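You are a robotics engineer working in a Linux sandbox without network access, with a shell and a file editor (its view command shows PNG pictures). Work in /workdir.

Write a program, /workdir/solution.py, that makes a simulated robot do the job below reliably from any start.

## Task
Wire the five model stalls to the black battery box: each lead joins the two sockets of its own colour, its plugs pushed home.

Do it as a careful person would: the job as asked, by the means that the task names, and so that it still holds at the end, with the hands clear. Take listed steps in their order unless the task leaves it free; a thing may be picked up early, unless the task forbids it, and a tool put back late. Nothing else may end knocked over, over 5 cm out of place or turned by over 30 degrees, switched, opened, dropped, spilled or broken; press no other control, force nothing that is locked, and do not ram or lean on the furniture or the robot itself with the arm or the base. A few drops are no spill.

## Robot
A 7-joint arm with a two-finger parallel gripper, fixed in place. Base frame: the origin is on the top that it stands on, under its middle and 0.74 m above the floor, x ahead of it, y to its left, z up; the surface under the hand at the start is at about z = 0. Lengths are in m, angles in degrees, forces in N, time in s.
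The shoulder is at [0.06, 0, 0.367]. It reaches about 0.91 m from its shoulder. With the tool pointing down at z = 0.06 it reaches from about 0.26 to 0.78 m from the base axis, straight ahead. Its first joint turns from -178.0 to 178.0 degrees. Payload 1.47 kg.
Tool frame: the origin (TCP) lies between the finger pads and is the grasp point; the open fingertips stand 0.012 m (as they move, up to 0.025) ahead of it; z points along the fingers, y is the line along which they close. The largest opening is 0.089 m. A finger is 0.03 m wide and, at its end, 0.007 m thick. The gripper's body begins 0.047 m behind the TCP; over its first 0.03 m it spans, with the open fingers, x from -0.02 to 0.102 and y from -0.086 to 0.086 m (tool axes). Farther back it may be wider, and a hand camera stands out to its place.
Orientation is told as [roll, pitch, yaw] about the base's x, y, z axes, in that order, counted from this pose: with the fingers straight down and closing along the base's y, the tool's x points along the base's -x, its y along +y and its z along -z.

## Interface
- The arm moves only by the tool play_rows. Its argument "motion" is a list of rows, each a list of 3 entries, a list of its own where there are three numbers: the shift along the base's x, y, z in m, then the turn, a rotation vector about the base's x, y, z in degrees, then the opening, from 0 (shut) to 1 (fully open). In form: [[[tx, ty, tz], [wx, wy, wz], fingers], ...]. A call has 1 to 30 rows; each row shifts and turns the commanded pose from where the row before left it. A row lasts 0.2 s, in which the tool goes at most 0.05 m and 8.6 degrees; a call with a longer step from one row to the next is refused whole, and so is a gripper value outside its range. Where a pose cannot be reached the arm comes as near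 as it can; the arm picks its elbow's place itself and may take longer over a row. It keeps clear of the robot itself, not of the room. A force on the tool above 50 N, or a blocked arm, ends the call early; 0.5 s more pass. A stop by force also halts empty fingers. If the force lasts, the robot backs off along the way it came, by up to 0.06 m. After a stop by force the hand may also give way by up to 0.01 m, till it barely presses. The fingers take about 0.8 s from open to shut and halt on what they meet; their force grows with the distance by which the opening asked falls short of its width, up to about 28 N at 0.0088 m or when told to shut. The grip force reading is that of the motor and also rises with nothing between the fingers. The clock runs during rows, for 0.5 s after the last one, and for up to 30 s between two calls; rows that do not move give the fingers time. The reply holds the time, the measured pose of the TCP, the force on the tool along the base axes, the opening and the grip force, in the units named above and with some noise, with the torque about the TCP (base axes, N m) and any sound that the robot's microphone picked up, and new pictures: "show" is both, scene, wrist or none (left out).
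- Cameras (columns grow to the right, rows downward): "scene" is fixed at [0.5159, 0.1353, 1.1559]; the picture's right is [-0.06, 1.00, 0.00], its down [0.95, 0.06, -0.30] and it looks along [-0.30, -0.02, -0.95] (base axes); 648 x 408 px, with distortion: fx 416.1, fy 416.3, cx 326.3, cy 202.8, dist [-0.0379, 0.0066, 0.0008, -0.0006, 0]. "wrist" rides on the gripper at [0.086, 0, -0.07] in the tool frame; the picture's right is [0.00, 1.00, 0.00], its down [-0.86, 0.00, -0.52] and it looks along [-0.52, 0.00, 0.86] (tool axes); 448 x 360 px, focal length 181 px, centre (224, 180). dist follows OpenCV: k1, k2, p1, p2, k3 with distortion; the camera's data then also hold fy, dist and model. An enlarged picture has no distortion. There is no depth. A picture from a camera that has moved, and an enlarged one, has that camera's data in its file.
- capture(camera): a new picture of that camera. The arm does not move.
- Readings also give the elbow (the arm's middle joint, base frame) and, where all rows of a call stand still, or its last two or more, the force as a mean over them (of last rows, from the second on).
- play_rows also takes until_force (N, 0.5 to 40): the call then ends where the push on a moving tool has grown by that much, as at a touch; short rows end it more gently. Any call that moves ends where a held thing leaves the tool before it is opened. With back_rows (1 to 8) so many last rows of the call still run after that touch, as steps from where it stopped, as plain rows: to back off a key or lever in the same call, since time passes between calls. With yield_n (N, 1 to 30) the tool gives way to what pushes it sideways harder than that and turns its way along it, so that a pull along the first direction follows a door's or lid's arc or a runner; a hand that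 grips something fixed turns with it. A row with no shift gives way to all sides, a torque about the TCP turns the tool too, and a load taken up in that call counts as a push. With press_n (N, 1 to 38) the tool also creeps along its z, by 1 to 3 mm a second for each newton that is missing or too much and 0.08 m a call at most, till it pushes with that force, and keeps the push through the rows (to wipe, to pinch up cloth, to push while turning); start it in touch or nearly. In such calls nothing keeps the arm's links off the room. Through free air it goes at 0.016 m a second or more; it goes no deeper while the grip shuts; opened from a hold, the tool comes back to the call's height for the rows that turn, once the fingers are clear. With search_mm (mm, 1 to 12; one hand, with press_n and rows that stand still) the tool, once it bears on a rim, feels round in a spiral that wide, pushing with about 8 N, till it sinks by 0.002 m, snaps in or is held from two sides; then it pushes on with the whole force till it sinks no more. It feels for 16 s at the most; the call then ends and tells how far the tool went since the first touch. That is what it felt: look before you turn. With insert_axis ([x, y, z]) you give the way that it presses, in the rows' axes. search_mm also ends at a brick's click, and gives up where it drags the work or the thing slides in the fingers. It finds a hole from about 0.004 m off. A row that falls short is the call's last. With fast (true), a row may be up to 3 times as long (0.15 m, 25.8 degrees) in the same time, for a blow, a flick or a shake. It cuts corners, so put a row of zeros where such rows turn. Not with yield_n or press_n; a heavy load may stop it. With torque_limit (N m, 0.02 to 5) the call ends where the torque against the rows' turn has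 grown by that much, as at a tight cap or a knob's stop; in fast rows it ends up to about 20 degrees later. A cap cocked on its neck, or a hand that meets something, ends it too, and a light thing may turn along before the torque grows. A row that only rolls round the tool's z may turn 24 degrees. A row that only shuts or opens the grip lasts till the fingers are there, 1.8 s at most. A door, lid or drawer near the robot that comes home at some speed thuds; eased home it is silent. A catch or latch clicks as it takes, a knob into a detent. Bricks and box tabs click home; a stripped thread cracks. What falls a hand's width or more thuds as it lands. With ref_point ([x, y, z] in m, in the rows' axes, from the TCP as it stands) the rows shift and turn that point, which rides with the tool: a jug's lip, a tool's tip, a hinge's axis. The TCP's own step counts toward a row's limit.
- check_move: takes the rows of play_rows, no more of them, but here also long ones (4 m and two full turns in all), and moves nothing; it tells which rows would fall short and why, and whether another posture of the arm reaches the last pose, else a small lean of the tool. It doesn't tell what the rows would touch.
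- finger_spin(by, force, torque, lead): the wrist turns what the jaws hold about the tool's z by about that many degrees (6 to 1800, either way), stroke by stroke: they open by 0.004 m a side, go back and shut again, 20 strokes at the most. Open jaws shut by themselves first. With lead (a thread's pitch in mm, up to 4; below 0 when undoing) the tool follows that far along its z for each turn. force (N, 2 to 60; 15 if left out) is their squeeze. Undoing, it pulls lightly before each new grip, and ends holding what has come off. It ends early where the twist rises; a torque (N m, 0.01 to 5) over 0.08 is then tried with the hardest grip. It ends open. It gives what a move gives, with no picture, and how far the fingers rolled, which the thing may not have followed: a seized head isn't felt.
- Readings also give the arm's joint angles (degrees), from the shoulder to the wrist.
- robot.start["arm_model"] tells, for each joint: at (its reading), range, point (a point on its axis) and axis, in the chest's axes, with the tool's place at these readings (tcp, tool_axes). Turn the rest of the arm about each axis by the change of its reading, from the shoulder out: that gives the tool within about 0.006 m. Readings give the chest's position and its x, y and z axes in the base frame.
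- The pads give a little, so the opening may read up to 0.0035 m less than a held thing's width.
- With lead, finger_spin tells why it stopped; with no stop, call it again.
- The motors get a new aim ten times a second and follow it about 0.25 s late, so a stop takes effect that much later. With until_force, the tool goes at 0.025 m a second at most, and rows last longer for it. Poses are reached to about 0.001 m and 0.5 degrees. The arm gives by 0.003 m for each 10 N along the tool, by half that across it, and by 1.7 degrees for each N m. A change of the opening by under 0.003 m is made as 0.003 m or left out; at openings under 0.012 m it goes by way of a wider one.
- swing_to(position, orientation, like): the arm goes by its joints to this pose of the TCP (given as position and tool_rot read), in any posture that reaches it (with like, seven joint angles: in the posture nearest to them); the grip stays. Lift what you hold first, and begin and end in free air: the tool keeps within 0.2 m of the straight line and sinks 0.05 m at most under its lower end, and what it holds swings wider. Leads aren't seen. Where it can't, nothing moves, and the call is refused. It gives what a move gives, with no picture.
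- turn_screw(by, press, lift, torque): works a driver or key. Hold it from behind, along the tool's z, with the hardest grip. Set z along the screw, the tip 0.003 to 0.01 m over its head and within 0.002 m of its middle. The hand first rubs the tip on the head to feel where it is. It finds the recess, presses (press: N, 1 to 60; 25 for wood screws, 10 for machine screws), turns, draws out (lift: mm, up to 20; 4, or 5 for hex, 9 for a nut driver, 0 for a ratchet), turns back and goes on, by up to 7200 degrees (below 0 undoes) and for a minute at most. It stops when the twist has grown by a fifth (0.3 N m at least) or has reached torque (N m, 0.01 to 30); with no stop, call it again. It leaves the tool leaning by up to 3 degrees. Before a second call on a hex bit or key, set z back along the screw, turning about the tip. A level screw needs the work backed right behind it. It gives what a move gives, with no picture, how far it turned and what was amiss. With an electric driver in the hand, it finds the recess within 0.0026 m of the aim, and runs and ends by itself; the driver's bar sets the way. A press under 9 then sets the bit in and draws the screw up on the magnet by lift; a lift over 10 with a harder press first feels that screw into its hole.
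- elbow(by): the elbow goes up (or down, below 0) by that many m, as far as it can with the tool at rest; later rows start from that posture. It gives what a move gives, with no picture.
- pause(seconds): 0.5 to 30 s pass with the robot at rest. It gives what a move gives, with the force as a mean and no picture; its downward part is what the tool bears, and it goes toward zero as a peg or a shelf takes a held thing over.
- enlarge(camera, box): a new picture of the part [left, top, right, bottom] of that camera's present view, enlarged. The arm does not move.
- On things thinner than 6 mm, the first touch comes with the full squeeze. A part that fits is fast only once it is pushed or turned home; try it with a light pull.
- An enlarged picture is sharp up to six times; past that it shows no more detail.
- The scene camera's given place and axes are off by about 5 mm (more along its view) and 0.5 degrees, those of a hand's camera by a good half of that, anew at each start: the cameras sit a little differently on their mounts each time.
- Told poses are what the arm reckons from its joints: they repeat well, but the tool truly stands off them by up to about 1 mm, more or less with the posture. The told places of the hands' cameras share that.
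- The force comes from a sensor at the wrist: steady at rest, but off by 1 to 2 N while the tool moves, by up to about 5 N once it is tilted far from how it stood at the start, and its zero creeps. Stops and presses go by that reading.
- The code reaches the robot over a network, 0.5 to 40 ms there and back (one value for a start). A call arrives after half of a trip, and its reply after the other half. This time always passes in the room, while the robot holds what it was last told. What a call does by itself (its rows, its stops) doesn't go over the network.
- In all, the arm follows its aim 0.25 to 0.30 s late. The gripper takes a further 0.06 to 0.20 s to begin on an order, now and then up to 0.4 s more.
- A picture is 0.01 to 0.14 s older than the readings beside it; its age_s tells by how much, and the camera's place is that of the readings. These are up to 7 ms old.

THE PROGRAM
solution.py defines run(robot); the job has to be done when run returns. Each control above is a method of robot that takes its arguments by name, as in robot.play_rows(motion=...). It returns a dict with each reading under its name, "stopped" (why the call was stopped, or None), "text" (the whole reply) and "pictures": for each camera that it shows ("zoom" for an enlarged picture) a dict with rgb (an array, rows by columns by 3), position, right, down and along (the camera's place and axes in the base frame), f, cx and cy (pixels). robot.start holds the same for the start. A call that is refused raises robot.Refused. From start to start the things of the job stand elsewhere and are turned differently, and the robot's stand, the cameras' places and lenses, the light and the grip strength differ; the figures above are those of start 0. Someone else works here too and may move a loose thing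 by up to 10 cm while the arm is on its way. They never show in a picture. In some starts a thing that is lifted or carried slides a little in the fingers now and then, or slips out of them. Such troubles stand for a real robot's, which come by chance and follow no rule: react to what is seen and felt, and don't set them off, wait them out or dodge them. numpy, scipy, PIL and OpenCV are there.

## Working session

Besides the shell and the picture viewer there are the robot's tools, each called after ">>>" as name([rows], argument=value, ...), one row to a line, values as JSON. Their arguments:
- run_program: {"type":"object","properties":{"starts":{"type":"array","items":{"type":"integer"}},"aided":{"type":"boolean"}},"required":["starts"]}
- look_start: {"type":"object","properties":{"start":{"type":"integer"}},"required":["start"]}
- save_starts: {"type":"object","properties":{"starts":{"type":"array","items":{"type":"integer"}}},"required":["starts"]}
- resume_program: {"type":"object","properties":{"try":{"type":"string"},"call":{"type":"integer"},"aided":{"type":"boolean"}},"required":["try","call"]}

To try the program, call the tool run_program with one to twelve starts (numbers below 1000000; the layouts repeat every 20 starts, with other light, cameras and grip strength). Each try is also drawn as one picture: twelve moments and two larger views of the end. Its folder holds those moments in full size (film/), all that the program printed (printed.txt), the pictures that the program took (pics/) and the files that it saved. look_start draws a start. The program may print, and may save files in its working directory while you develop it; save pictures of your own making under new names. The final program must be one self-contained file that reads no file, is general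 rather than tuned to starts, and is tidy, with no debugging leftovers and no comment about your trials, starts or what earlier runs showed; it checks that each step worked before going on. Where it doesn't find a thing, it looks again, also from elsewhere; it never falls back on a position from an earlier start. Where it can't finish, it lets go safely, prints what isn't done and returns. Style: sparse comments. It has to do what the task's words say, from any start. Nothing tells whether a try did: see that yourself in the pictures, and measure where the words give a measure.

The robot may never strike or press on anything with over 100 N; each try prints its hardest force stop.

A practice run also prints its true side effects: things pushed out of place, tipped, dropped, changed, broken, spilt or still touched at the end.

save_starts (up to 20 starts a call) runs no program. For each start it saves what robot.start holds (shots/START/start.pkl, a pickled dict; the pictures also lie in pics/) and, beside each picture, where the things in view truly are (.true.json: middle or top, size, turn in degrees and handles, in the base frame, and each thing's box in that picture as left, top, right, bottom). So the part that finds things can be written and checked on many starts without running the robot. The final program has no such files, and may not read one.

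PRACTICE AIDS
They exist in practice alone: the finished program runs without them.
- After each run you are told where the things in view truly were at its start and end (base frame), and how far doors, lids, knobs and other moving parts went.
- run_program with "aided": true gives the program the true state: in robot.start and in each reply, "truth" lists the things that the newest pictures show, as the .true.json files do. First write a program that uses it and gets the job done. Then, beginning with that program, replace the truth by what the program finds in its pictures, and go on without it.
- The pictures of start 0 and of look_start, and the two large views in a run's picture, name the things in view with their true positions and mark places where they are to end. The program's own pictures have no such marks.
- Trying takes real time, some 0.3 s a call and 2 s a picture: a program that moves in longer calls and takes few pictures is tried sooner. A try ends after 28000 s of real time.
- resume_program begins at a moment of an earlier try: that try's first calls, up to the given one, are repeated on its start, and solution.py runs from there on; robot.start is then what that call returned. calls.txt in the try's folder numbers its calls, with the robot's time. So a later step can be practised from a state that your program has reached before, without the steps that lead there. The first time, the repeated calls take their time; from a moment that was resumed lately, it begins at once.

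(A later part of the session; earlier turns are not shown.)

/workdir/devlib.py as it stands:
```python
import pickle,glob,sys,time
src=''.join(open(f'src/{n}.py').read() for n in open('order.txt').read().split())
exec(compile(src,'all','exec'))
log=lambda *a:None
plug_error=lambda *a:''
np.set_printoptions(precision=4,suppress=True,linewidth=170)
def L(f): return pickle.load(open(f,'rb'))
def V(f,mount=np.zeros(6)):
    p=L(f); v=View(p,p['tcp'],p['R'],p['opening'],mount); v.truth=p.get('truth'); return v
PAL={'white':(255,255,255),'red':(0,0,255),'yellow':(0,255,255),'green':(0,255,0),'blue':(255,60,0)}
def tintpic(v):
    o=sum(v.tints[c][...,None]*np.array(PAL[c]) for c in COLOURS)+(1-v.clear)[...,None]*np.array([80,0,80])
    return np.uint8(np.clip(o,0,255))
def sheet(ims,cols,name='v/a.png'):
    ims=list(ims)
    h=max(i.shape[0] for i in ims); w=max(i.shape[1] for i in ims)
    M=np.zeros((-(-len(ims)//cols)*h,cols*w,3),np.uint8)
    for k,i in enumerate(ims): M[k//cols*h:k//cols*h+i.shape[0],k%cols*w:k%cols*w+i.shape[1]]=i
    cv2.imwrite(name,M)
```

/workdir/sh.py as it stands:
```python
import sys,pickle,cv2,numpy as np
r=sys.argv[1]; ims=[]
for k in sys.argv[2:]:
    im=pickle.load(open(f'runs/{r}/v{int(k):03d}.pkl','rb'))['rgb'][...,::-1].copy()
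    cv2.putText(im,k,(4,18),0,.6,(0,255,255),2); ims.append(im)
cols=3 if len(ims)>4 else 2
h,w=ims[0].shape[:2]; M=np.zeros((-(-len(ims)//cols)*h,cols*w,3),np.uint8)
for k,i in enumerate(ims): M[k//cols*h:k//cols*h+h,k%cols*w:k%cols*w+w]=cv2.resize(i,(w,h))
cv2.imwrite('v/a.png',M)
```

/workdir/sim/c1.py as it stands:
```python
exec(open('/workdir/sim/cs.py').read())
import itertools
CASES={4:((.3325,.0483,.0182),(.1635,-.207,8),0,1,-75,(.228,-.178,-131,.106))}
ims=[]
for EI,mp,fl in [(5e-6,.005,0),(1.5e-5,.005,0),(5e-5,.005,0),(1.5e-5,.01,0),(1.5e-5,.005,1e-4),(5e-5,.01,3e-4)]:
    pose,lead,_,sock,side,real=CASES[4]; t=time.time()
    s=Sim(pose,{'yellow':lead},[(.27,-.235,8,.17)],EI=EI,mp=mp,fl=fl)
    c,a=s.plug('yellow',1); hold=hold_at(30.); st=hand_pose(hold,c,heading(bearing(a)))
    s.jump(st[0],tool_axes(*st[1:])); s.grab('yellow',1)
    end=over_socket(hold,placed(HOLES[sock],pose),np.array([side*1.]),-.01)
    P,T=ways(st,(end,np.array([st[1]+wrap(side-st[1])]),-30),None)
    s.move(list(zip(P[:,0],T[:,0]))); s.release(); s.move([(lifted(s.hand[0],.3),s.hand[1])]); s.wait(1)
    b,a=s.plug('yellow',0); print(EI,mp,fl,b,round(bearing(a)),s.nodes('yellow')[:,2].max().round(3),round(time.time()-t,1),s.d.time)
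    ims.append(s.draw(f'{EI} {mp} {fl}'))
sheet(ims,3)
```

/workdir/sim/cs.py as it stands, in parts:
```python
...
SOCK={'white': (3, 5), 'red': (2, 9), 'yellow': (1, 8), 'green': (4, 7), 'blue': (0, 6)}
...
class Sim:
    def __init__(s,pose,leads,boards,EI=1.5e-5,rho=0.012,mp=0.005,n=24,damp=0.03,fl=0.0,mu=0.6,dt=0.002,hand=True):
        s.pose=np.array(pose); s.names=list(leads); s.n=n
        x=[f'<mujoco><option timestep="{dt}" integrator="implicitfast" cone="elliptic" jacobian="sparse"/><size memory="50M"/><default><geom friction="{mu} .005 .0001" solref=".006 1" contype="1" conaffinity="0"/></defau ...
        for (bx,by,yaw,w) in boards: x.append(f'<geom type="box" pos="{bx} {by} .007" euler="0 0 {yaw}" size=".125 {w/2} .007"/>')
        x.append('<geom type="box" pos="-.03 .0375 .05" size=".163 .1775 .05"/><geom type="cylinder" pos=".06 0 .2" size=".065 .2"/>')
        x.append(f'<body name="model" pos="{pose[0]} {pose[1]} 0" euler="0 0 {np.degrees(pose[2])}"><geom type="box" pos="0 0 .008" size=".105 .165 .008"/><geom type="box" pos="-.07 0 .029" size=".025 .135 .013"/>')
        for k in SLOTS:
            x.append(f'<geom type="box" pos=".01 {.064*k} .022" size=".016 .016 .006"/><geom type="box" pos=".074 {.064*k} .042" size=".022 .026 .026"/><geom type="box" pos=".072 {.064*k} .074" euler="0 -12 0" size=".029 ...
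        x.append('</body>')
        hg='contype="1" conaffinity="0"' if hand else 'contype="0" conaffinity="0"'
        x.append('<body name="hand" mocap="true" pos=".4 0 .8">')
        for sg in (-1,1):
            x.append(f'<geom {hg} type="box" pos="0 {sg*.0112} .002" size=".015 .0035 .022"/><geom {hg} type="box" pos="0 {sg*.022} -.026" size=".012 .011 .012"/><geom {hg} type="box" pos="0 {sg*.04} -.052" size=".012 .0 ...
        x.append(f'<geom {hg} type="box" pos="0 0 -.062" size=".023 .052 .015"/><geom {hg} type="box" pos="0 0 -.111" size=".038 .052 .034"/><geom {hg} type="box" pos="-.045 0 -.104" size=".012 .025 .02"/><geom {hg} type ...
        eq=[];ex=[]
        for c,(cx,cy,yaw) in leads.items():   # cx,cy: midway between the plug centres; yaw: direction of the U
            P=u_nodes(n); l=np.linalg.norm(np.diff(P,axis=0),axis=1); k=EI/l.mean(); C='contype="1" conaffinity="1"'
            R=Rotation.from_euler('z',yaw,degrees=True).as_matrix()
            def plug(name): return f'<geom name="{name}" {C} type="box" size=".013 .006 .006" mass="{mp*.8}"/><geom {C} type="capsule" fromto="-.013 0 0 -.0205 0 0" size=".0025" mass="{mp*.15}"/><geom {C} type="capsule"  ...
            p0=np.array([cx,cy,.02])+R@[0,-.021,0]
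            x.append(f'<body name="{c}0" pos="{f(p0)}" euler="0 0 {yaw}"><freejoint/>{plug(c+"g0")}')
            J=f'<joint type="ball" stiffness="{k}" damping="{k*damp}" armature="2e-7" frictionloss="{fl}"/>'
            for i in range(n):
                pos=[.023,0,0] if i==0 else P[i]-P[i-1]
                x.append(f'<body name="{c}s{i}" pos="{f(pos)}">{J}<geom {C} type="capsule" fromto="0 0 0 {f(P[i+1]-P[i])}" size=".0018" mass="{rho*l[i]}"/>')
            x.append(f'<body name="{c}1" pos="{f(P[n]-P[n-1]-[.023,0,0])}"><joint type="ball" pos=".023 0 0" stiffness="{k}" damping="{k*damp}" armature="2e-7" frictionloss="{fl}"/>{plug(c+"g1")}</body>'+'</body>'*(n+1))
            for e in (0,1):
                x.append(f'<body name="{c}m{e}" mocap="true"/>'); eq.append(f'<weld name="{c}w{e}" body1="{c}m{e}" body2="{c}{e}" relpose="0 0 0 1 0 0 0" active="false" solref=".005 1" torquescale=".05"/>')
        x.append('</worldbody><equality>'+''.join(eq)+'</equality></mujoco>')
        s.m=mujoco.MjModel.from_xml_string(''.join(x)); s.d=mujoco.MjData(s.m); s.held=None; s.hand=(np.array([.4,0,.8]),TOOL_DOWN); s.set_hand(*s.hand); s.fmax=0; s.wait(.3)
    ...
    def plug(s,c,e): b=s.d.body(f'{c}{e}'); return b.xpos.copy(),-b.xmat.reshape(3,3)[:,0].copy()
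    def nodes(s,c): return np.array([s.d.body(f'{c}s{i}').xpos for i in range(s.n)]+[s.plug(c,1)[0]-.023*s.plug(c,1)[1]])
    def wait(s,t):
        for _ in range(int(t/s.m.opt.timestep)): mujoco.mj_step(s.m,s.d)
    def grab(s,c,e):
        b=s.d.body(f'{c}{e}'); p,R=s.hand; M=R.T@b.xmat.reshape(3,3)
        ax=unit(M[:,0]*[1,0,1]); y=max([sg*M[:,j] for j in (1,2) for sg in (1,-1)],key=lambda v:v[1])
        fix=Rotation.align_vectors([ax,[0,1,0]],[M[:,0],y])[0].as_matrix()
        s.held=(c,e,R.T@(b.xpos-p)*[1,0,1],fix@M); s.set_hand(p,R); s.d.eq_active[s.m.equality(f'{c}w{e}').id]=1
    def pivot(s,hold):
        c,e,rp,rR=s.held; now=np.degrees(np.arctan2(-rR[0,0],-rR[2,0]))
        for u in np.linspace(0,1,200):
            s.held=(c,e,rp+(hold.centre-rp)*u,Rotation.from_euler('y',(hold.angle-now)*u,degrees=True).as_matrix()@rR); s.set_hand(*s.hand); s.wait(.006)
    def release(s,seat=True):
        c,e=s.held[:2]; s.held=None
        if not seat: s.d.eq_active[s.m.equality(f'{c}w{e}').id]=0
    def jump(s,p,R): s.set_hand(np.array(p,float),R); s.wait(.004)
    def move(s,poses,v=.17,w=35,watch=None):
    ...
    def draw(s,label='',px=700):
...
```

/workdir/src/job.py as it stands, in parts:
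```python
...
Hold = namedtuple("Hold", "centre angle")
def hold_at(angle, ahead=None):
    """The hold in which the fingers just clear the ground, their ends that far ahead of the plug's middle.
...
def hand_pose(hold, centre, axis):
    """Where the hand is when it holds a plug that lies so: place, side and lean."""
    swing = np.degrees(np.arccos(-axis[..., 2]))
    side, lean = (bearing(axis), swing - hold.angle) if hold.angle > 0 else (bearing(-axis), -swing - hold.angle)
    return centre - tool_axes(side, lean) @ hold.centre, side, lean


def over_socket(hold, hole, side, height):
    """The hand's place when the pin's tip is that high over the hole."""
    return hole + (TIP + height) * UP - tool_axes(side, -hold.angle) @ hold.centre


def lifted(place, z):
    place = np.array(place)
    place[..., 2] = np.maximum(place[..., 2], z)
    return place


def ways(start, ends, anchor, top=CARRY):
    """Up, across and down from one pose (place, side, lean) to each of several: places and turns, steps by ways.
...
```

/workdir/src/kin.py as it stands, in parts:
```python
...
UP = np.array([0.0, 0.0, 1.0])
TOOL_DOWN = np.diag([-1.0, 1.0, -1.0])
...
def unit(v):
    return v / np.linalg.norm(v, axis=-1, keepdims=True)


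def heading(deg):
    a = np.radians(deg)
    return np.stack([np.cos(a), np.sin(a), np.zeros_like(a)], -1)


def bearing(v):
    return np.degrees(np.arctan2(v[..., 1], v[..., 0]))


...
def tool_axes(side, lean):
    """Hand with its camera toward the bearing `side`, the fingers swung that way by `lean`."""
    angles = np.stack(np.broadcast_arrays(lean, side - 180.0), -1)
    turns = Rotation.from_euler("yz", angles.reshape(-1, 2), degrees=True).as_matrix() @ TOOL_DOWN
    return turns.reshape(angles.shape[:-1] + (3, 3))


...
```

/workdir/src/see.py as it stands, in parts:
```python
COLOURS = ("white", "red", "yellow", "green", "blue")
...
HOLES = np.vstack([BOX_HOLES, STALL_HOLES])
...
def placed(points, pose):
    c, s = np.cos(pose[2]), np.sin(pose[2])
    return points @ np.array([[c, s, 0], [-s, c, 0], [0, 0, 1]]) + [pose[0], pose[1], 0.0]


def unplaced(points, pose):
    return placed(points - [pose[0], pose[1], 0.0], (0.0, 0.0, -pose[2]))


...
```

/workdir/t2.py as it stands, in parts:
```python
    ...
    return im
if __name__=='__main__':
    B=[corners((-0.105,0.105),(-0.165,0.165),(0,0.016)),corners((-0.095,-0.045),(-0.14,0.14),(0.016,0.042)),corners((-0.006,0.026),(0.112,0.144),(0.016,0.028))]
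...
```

View /workdir/v/a.png

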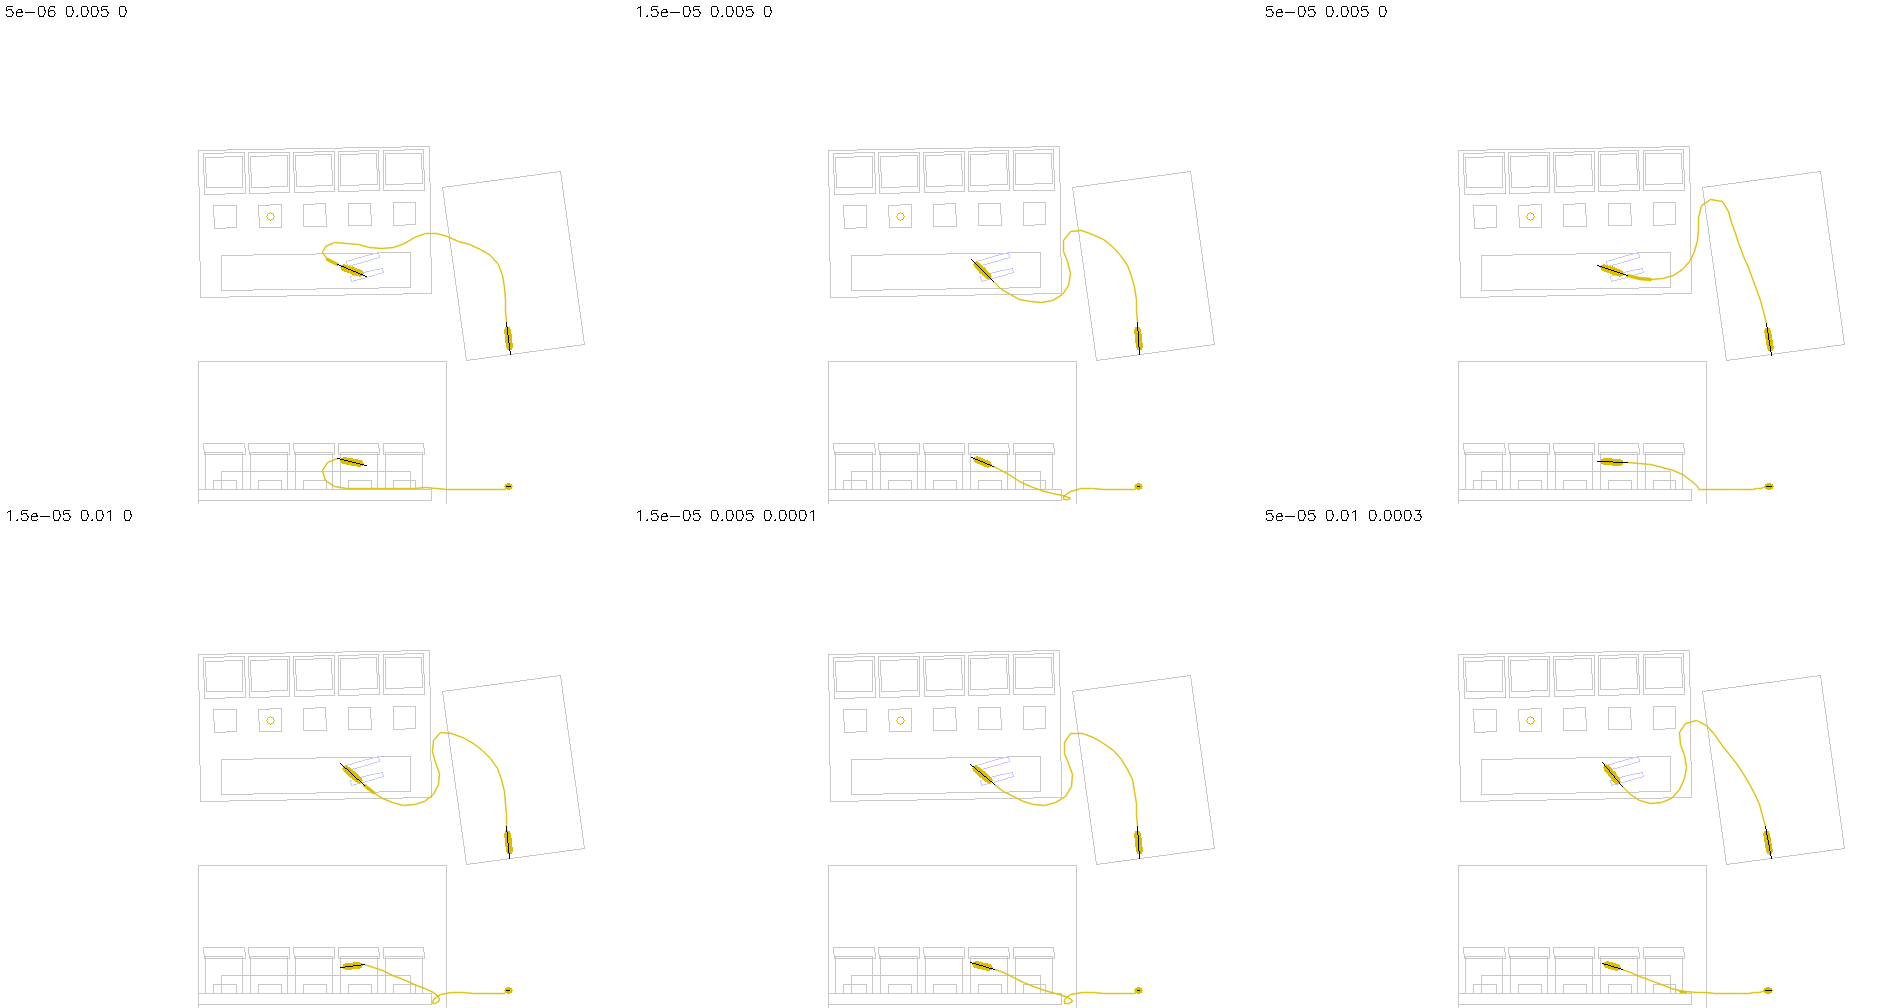

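```bash
cd /workdir && sed -i 's/solref=".005 1" torquescale=".05"/solref=".005 1" solimp=".999 .9999 .001" torquescale="1"/' sim/cs.py && for s in 0 3 7; do grep -E "^(calibrate|plugs yellow|carries|plan)" runs/020_start$s/log.txt | head -6 | cut -c1-210; done; python3 sim/c1.py; python3 sh.py 020_start4 19 20 36 37; cp v/a.png v/b.png; python3 sim/c1.py >/dev/null
```

```text
calibrate 35 [ 0.0001 -0.001  -0.0013  0.0011 -0.0043  0.004   0.2739 -0.0502 -0.0006] [0.282  1.2498 1.7314]
plugs yellow [(array([ 0.211, -0.325,  0.021]), 171, 3, 0.89, 'err[ 1.2 -0.7  1.1]mm 3deg'), (array([ 0.217, -0.283,  0.022]), 172, 2, 0.89, 'err[ 1.3 -0.1  2.1]mm 2deg')]
plugs yellow [(array([ 0.217, -0.283,  0.022]), 172, 2, 0.85, 'err[ 1.2 -0.5  1.8]mm 2deg'), (array([ 0.212, -0.325,  0.022]), 172, 2, 0.81, 'err[ 1.8 -0.8  1.6]mm 2deg')]
carries 1 [(-65, 122, 2.5, 0.0), (-10, 177, 2.5, 0.0)]
carries 1 [(20, -152, 2.2, 0.0), (25, -147, 2.2, 0.0)]
carries 1 [(-55, 132, 2.8, 0.0), (-50, 137, 2.9, 0.0)]
calibrate 36 [ 0.0013 -0.0006  0.0004 -0.0055  0.0013 -0.001   0.2769 -0.007   0.0279] [0.2675 0.664  1.5126]
plugs yellow [(array([ 0.222, -0.261,  0.022]), 176, 8, 0.82, 'err[ 3.4 -0.2  2.2]mm 8deg'), (array([ 0.224, -0.22 ,  0.022]), 178, 8, 0.8, 'err[ 3.9 -0.7  2.3]mm 8deg')]
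plugs yellow [(array([ 0.222, -0.22 ,  0.021]), -180, -5, 0.86, 'err[ 1.6 -1.   1.1]mm 5deg'), (array([ 0.22 , -0.262,  0.021]), -180, -5, 0.83, 'err[ 1.  -0.6  1.4]mm 5deg')]
carries 1 [(-65, 114, 1.5, 0.0), (-60, 119, 1.5, 0.0)]
carries 1 [(-85, 94, 1.6, 0.0), (-80, 99, 1.6, 0.0)]
plan 1 True 30.0 [-24.  45.  -6. 119. -23.  72. 169.]
calibrate 35 [ 0.0013  0.0012  0.0011 -0.0007 -0.002  -0.0008  0.2651  0.0862 -0.0036] [0.1772 0.4793 1.1688]
plugs yellow [(array([ 0.205, -0.123,  0.022]), 178, 6, 0.87, 'err[ 2.6 -0.4  1.6]mm 7deg'), (array([ 0.204, -0.166,  0.022]), 179, 7, 0.8, 'err[ 5.1 -1.6  2.1]mm 8deg')]
plugs yellow [(array([ 0.203, -0.123,  0.022]), 177, 1, 0.94, 'err[ 1.  -0.5  2. ]mm 1deg'), (array([ 0.2  , -0.165,  0.022]), 176, 1, 0.93, 'err[ 1.  -1.2  2. ]mm 1deg')]
carries 1 [(-20, 163, 2.1, 0.0), (-25, 158, 2.1, 0.0)]
carries 1 [(50, -126, 2.1, 0.0), (55, -121, 2.1, 0.0)]
carries 1 [(-45, 138, 1.8, 0.0), (-50, 133, 1.9, 0.0)]
5e-06 0.005 0 [ 0.1664 -0.2278  0.02  ] -172 0.085 1.6 7.987999999999342
1.5e-05 0.005 0 [ 0.1663 -0.2278  0.02  ] -169 0.091 1.3 7.987999999999342
5e-05 0.005 0 [ 0.1715 -0.219   0.02  ] -132 0.1 1.1 7.987999999999342
1.5e-05 0.01 0 [ 0.1664 -0.2278  0.02  ] -170 0.091 1.3 7.987999999999342
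1.5e-05 0.005 0.0001 [ 0.1667 -0.2278  0.02  ] -164 0.093 1.7 7.987999999999342
5e-05 0.01 0.0003 [ 0.1668 -0.2251  0.02  ] -142 0.112 1.4 7.987999999999342
```

View /workdir/v/a.png

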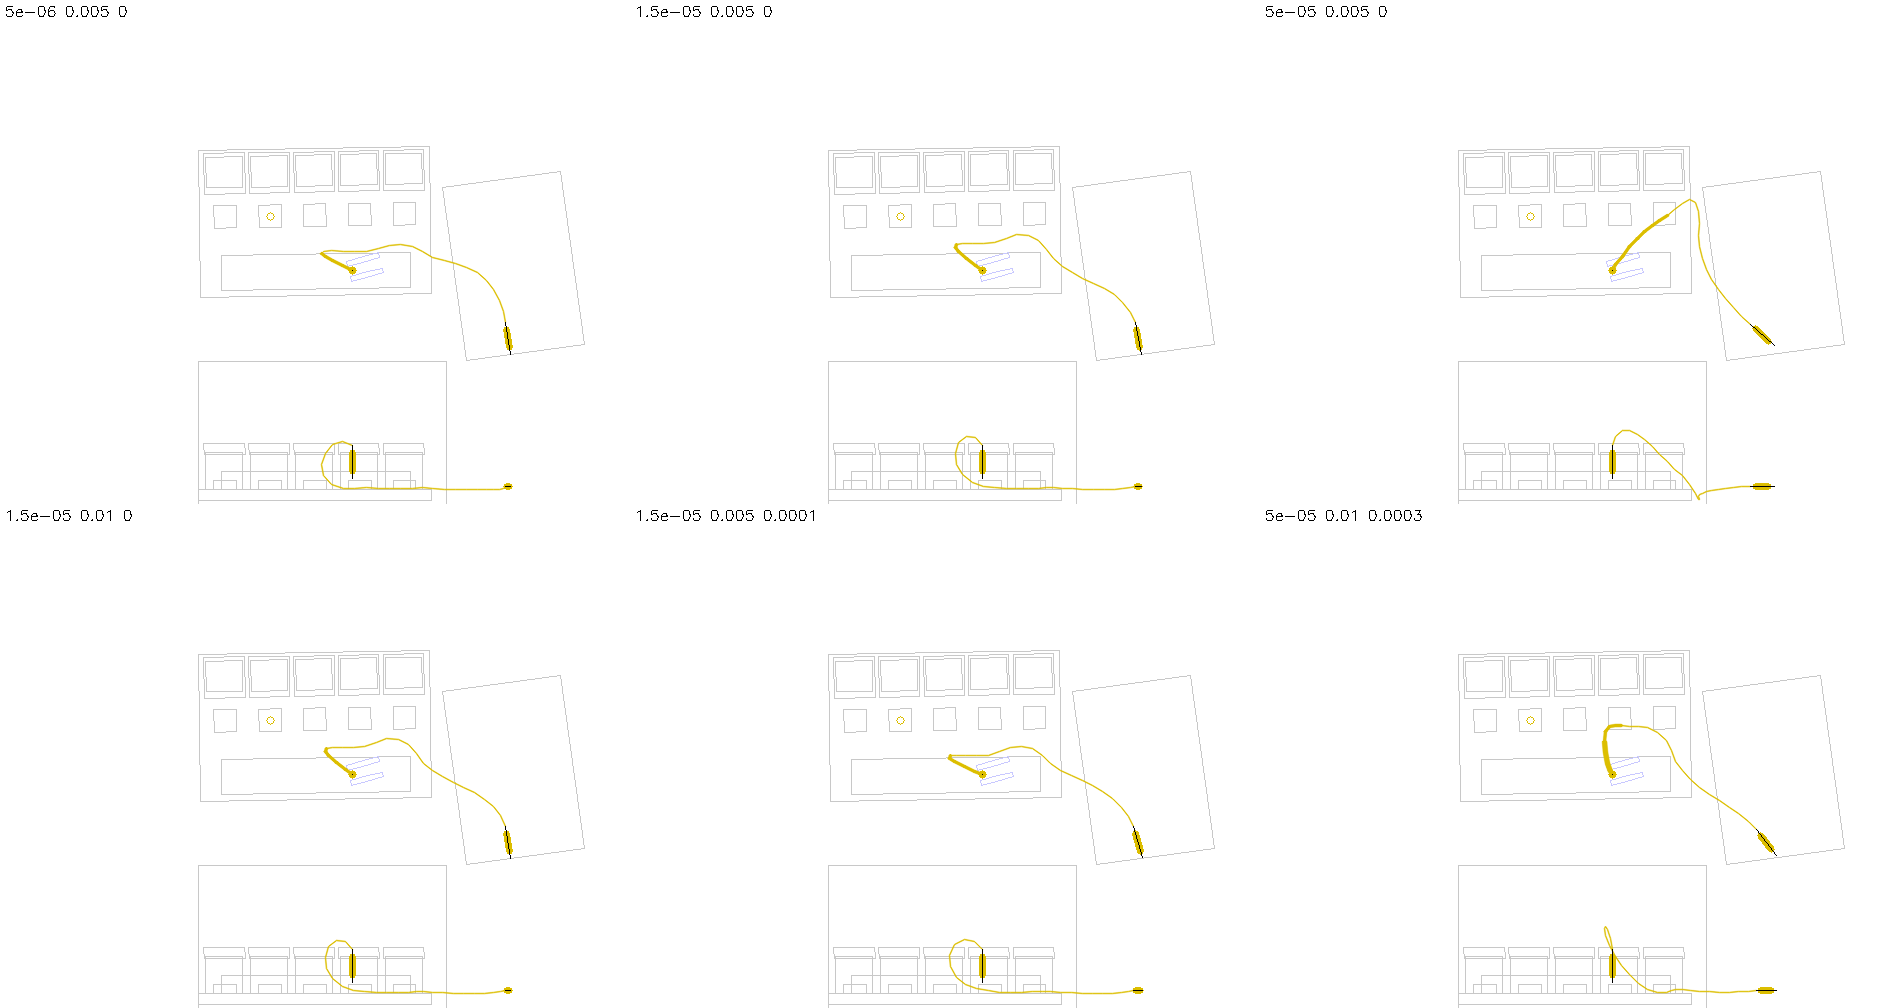

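View /workdir/v/b.png

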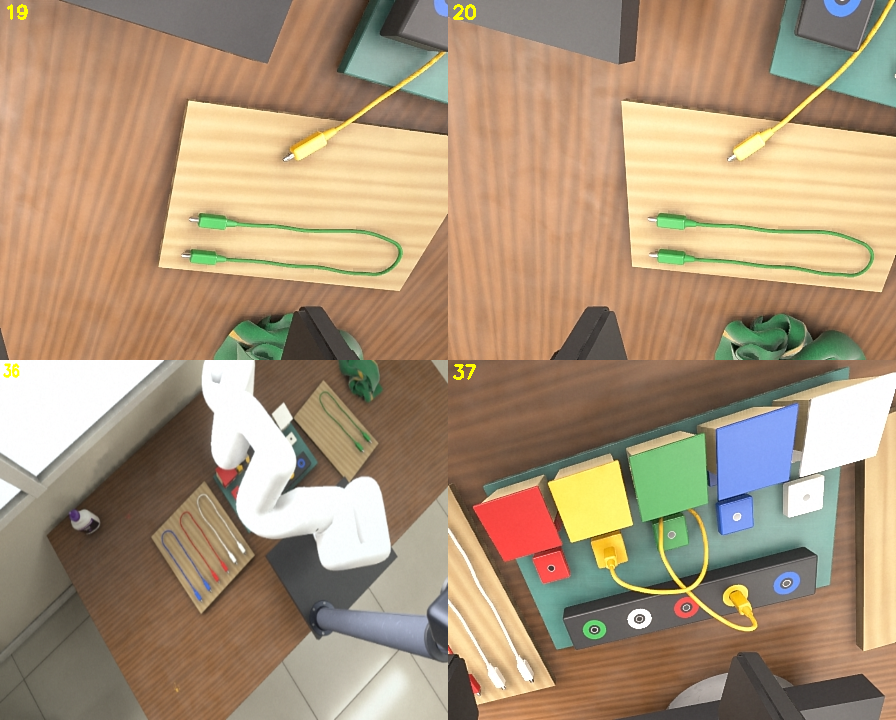

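```bash
cd /workdir && cat > sim/c2.py <<'E'
exec(open('/workdir/sim/cs.py').read())
import itertools
from multiprocessing import Pool
CASES={4:((.3325,.0483,.0182),(.1635,-.207,8),-75,(.228,-.178,-131,.106),[[.311,.064,.056],[.295,.064,.086]]),
0:((.2739,-.0502,0),(.2135,-.3035,-8),-65,(.282,-.285,-155,.099),[[.385,-.181,.061],[.359,-.11,.083]]),
3:((.2769,-.007,.0279),(.2195,-.24,-1),-65,(.285,-.235,-153,.1),[[.389,-.139,.062],[.361,-.065,.083]]),
7:((.2651,.0862,0),(.201,-.1435,-2),-20,(.296,-.141,-145,.099),[[.366,-.058,.061],[.333,.049,.076]])}
def one(a):
    EI,mp,mu,damp=a; out=[];ims=[]
    for k,(pose,lead,side,real,pts) in CASES.items():
        s=Sim(pose,{'yellow':lead},[(lead[0]+.1,lead[1]-.03,lead[2],.17)],EI=EI,mp=mp,mu=mu,damp=damp)
        c,ax=s.plug('yellow',1); hold=hold_at(30.); st=hand_pose(hold,c,heading(bearing(ax)))
        s.jump(st[0],tool_axes(*st[1:])); s.grab('yellow',1)
        end=over_socket(hold,placed(HOLES[1],pose),np.array([side*1.]),-.01)
        P,T=ways(st,(end,np.array([st[1]+(side-st[1])%360]),-30),None)
        s.move(list(zip(P[:,0],T[:,0]))); s.release(); s.move([(s.hand[0]-.07*s.hand[1][:,2],s.hand[1]),(lifted(s.hand[0],.3),s.hand[1])]); s.wait(1)
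        b,ax=s.plug('yellow',0); N=s.nodes('yellow')
        out.append([1000*np.linalg.norm(b[:2]-real[:2]),1000*(N[:,2].max()-real[3]),1000*np.mean([np.linalg.norm(N-p,axis=1).min() for p in pts])])
    return a,np.array(out).round().T
for a,o in Pool(2).imap(one,itertools.product((5e-5,1e-4,2e-4),(.002,.005,.01),(.4,.9),(.05,))): print(a,*o)
E
python3 sim/c2.py
```

```text
(5e-05, 0.002, 0.4, 0.05) [29. 80. 19.  7.] [-2. 27.  1.  3.] [75. 71. 25. 31.]
(5e-05, 0.002, 0.9, 0.05) [36. 82. 37. 56.] [-1.  1. -0.  0.] [81. 90. 22. 37.]
(5e-05, 0.005, 0.4, 0.05) [49. 28. 28. 42.] [ 0.  1. -1.  1.] [81. 22. 29. 37.]
(5e-05, 0.005, 0.9, 0.05) [79. 86. 45. 99.] [-1. 25.  2. 10.] [81. 72. 29. 92.]
(5e-05, 0.01, 0.4, 0.05) [76. 36. 37. 46.] [-7. -1. -1.  1.] [81. 30. 24. 37.]
(5e-05, 0.01, 0.9, 0.05) [78. 82. 46. 99.] [ 5.  3.  2. 11.] [81. 64. 34. 53.]
(0.0001, 0.002, 0.4, 0.05) [143.  58. 121.  90.] [12. 11.  9. 10.] [62. 23. 62. 42.]
(0.0001, 0.002, 0.9, 0.05) [74. 35. 36. 38.] [ 9. 14. 12.  8.] [55. 38. 37. 37.]
(0.0001, 0.005, 0.4, 0.05) [63. 11. 15.  2.] [8. 8. 7. 6.] [56. 19. 23. 30.]
(0.0001, 0.005, 0.9, 0.05) [42. 42. 41. 58.] [ 7. 15. 13. 20.] [81. 41. 40. 39.]
(0.0001, 0.01, 0.4, 0.05) [40. 29. 28. 33.] [ 5. 12. 13. 12.] [81. 31. 30. 34.]
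(0.0001, 0.01, 0.9, 0.05) [78. 43. 45. 52.] [-0. 16. 13. 10.] [81. 42. 41. 36.]
(0.0002, 0.002, 0.4, 0.05) [134.  49. 144. 231.] [ 27.  24. 100. 108.] [72. 23. 25. 93.]
(0.0002, 0.002, 0.9, 0.05) [ 92.  43.   5. 169.] [27. 14. 37. 92.] [78. 31. 41. 56.]
(0.0002, 0.005, 0.4, 0.05) [ 88.   8.  42. 126.] [30. 25. 45. 15.] [80. 32. 23. 56.]
(0.0002, 0.005, 0.9, 0.05) [29. 31. 48. 60.] [24. 23. 12. 17.] [81. 43. 31. 41.]
(0.0002, 0.01, 0.4, 0.05) [ 8. 38. 29. 12.] [20. 14. 22. 44.] [81. 35. 39. 39.]
(0.0002, 0.01, 0.9, 0.05) [13. 36. 39. 76.] [19. 21. 16. 17.] [81. 42. 39. 51.]
```

```bash
cd /workdir
python3 - <<'E'
import json,glob,numpy as np,pickle
rows=[]
for d in sorted(glob.glob('/workdir/shots/*'),key=lambda s:int(s.split('/')[-1])):
    T={}
    for f in glob.glob(d+'/pics/*.true.json')+glob.glob(d+'/*.true.json'):
        j=json.load(open(f)); j=j if isinstance(j,list) else j.get('things',j)
        for t in j: T.setdefault(t['name'],t)
    print(d.split('/')[-1],*[f"{n.split()[0][:5]}({t.get('centre',t.get('top'))[0]:.2f},{t.get('centre',t.get('top'))[1]:.2f},{t.get('yaw',0):.0f})" for n,t in T.items() if 'plug' not in n and not n.endswith('lead')])
E
```

```text
0 wide(0.30,0.27,-90)
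1 model(0.26,0.10,-88)
2 wide(0.26,0.41,-90)
3 wide(0.29,0.32,-90)
4 model(0.33,0.05,-89)
5 wide(0.27,0.32,-87)
6 wide(0.32,0.28,-82)
7 model(0.27,0.09,-90)
8 wide(0.30,0.33,-77)
9 wide(0.30,0.37,-87)
10 wide(0.30,0.36,-90)
11 model(0.25,0.09,-93)
12 model(0.23,0.09,-88)
13 wide(0.30,0.36,-90)
14 wide(0.30,0.37,-87)
15 wide(0.30,0.32,-90)
16 wide(0.30,0.41,-92)
17 wide(0.28,0.42,-89)
18 wide(0.31,0.32,-87)
19 model(0.28,-0.05,-90)
```

```bash
cd /workdir && cat >> sim/cs.py <<'E'
def world(rng,names=COLOURS,**kw):
    pose=(rng.uniform(.23,.33),rng.uniform(-.05,.1),rng.uniform(-.05,.05))
    L=np.array([rng.uniform(.26,.32),pose[1]+rng.uniform(.3,.33),0]); yl=rng.uniform(-3,10)
    R=np.array([rng.uniform(.26,.32),pose[1]-rng.uniform(.27,.3),0]); yr=rng.uniform(-8,8)
    def at(B,y,off): p=B-.096*heading(y)+off*heading(y+90.); return (p[0],p[1],y)
    leads={'white':at(L,yl,-.08),'red':at(L,yl,0),'blue':at(L,yl,.08),'yellow':at(R,yr,.042),'green':at(R,yr,-.042)}
    kw={'EI':7e-5*np.exp(rng.uniform(-.3,.3)),'mp':.004,'mu':rng.uniform(.35,.6),'damp':.05,**kw}
    return Sim(pose,{c:leads[c] for c in names},[(*L[:2],yl,.25),(*R[:2],yr,.17)],**kw)
def path(pts):
    """pts: (plug centre, side, lean, hold) -> poses, finely interpolated"""
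    out=[]
    for a,b in zip(pts,pts[1:]):
        for u in np.linspace(0,1,7)[1:]:
            T=tool_axes(a[1]+u*(b[1]-a[1]),a[2]+u*(b[2]-a[2])); out.append((a[0]+u*(b[0]-a[0])-T@b[3].centre,T))
    return out
def pin_axis(a): return np.array([np.sin(np.radians(a)), 0, np.cos(np.radians(a))])
def patch_hold(a): return Hold(np.array([.012,0,.02])+.0105*pin_axis(a),a)
def fine(N): return np.vstack([np.linspace(a,b,8,endpoint=False) for a,b in zip(N,N[1:])])
def cover(s,k,names,r=.008):
    """height above the face of the lowest cord within r of the socket's axis"""
    h=placed(HOLES[k],s.pose); P=np.vstack([fine(s.nodes(c)) for c in names]+[np.zeros((0,3))]); P=P[(np.linalg.norm((P-h)[:,:2],axis=1)<r)&(P[:,2]>h[2])]
    return P[:,2].min()-h[2] if len(P) else 1.
def leave(s,seat=True):
    s.release(seat); s.move([(s.hand[0]-.07*s.hand[1][:,2],s.hand[1])]); s.move([(lifted(s.hand[0],.33),s.hand[1])]); s.jump([.4,0,.9],TOOL_DOWN); s.wait(.5)
E
cat > sim/e1.py <<'E'
exec(open('/workdir/sim/cs.py').read())
import itertools
from multiprocessing import Pool
def lay_a(s,c,e,side,trail,H=.44,r=.2):
    hole=placed(HOLES[SOCK[c][0]],s.pose); p,ax=s.plug(c,e); hold=hold_at(30.); st=hand_pose(hold,p,heading(bearing(ax)))
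    s.jump(st[0],tool_axes(*st[1:])); s.grab(c,e)
    s0=st[1]%360-(360 if p[1]<0 else 0); land=(hole+r*heading(trail))*[1,1,0]
    s.move(path([(p,s0,60,hold),(p+.05*UP,s0,60,hold),(np.array([.36,p[1],H]),(s0+side)/2,0,hold),(land+H*UP,side,-30,hold),(land+.32*UP,side,-30,hold),(hole+.14*UP,side,-30,hold),(hole+.013*UP,side,-30,hold)]))
    leave(s)
def lay_b(s,c,e,side,via=0,a=12.):
    hole=placed(HOLES[SOCK[c][1]],s.pose); anchor=s.plug(c,1-e)[0]; p,ax=s.plug(c,e); h0,h1=patch_hold(90.),patch_hold(a)
    st=hand_pose(h0,p,heading(bearing(ax))); s.jump(st[0],tool_axes(*st[1:])); s.grab(c,e); s0=st[1]
    d=unit((p-anchor)*[1,1,0]); edge=placed(np.array([.03,HOLES[SOCK[c][1],1],.085]),s.pose)
    s.move(path([(p,s0,0,h0),(p+.08*UP,s0,0,h0),(anchor+.24*d+.17*UP,s0/2,-20,h0),(edge+.14*UP,0,-40,h0),(edge,0,-40,h0)]))
    s.pivot(h1); s.move(path([(edge,0,-40,h1),(edge,0,-a,h1)]))
    top=hole+.2*UP+.05*heading(via) if via is not None else hole+.09*UP
    s.move(path([(edge,0,-a,h1),(top,side,-a,h1),(hole+.09*UP,side,-a,h1),(hole+.013*UP,side,-a,h1)]))
    own=np.linalg.norm((fine(s.nodes(c)[2:-2])-hole),axis=1).min()
    leave(s); return own
def one(a):
    c,e,sa,dt,sb,seed=a; s=world(np.random.default_rng(seed),[c]); b,k=SOCK[c]; th=bearing(HOLES[k]-HOLES[b])
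    lay_a(s,c,e,sa,th*dt); p,ax=s.plug(c,1-e); rel=unplaced(p,s.pose); im=s.draw(f'{a}',420)
    own=lay_b(s,c,1-e,sb*th,None); N=unplaced(s.nodes(c),s.pose)
    cov=[cover(s,j,[c],.012) for j in range(10) if j not in (b,k)]
    im=np.minimum(255-(255-im)//3,s.draw('',420))
    return a,rel,bearing(ax),N[12],N[:,2].max(),sum(x<.015 for x in cov),sum(.015<x<.5 for x in cov),own,s.fmax,im
if __name__=='__main__':
    ims=[]
    for a,rel,br,mid,top,lo,hi,own,F,im in Pool(2).imap(one,[(c,e,0,1.,1.,sd) for c in COLOURS for e in (0,1) for sd in (1,2)]):
        print(a,rel.round(2),round(br),mid.round(2),top.round(2),lo,hi,own.round(3),F.round(1)); ims.append(im)
    sheet(ims,4)
E
time python3 sim/e1.py
```

```text
('white', 0, 0, 1.0, 1.0, 1) [-0.02 -0.18  0.01] -38 [-0.14 -0.07  0.02] 0.11 0 0 0.067 26.5
('white', 0, 0, 1.0, 1.0, 2) [-0.02 -0.13  0.03] -36 [-0.16 -0.09  0.11] 0.13 0 1 0.071 26.5
('white', 1, 0, 1.0, 1.0, 1) [-0.   -0.1   0.03] -42 [-0.12 -0.08  0.02] 0.1 0 0 0.065 26.5
('white', 1, 0, 1.0, 1.0, 2) [-0.06 -0.12  0.05] -72 [0.08 0.01 0.09] 0.11 0 1 0.069 26.5
('red', 0, 0, 1.0, 1.0, 1) [-0.04  0.17  0.02] 16 [ 0.09 -0.    0.08] 0.11 0 0 0.067 26.5
('red', 0, 0, 1.0, 1.0, 2) [-0.06  0.15  0.03] 55 [-0.15  0.14  0.11] 0.12 0 2 0.07 26.5
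('red', 1, 0, 1.0, 1.0, 1) [-0.08  0.17  0.02] 8 [-0.14  0.1   0.01] 0.1 0 1 0.066 26.5
('red', 1, 0, 1.0, 1.0, 2) [-0.07  0.17  0.02] 37 [-0.16  0.13  0.12] 0.14 0 1 0.069 26.5
('yellow', 0, 0, 1.0, 1.0, 1) [0.04 0.07 0.02] 60 [ 0.08 -0.07  0.08] 0.12 0 1 0.071 26.5
('yellow', 0, 0, 1.0, 1.0, 2) [-0.05  0.16  0.03] 66 [-0.15  0.09  0.11] 0.12 0 2 0.07 26.5
('yellow', 1, 0, 1.0, 1.0, 1) [0.07 0.04 0.08] 4 [-0.14  0.05  0.  ] 0.1 0 1 0.066 26.5
('yellow', 1, 0, 1.0, 1.0, 2) [0.01 0.17 0.02] 72 [-0.16  0.08  0.12] 0.14 0 1 0.069 26.5
('green', 0, 0, 1.0, 1.0, 1) [-0.01 -0.03  0.03] -45 [-0.12  0.    0.  ] 0.1 0 1 0.067 26.5
('green', 0, 0, 1.0, 1.0, 2) [-0.07 -0.04  0.05] -78 [-0.12 -0.    0.01] 0.11 0 1 0.068 26.5
('green', 1, 0, 1.0, 1.0, 1) [-0.01 -0.02  0.02] -62 [-0.14 -0.02  0.02] 0.1 0 1 0.068 26.5
('green', 1, 0, 1.0, 1.0, 2) [-0.   -0.03  0.03] -71 [0.08 0.14 0.08] 0.12 0 1 0.069 26.6
('blue', 0, 0, 1.0, 1.0, 1) [ 0.02 -0.03  0.02] 32 [-0.14 -0.03  0.  ] 0.11 0 1 0.067 26.5
('blue', 0, 0, 1.0, 1.0, 2) [ 0.02 -0.06  0.03] 40 [-0.08  0.07  0.07] 0.11 0 3 0.072 26.5
('blue', 1, 0, 1.0, 1.0, 1) [0.14 0.01 0.02] -1 [-0.13 -0.01  0.  ] 0.11 0 1 0.066 26.5
('blue', 1, 0, 1.0, 1.0, 2) [ 0.02 -0.    0.07] 30 [-0.12  0.03  0.04] 0.11 0 1 0.07 28.2
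real	0m29.623s
user	0m57.984s
sys	0m0.094s
```

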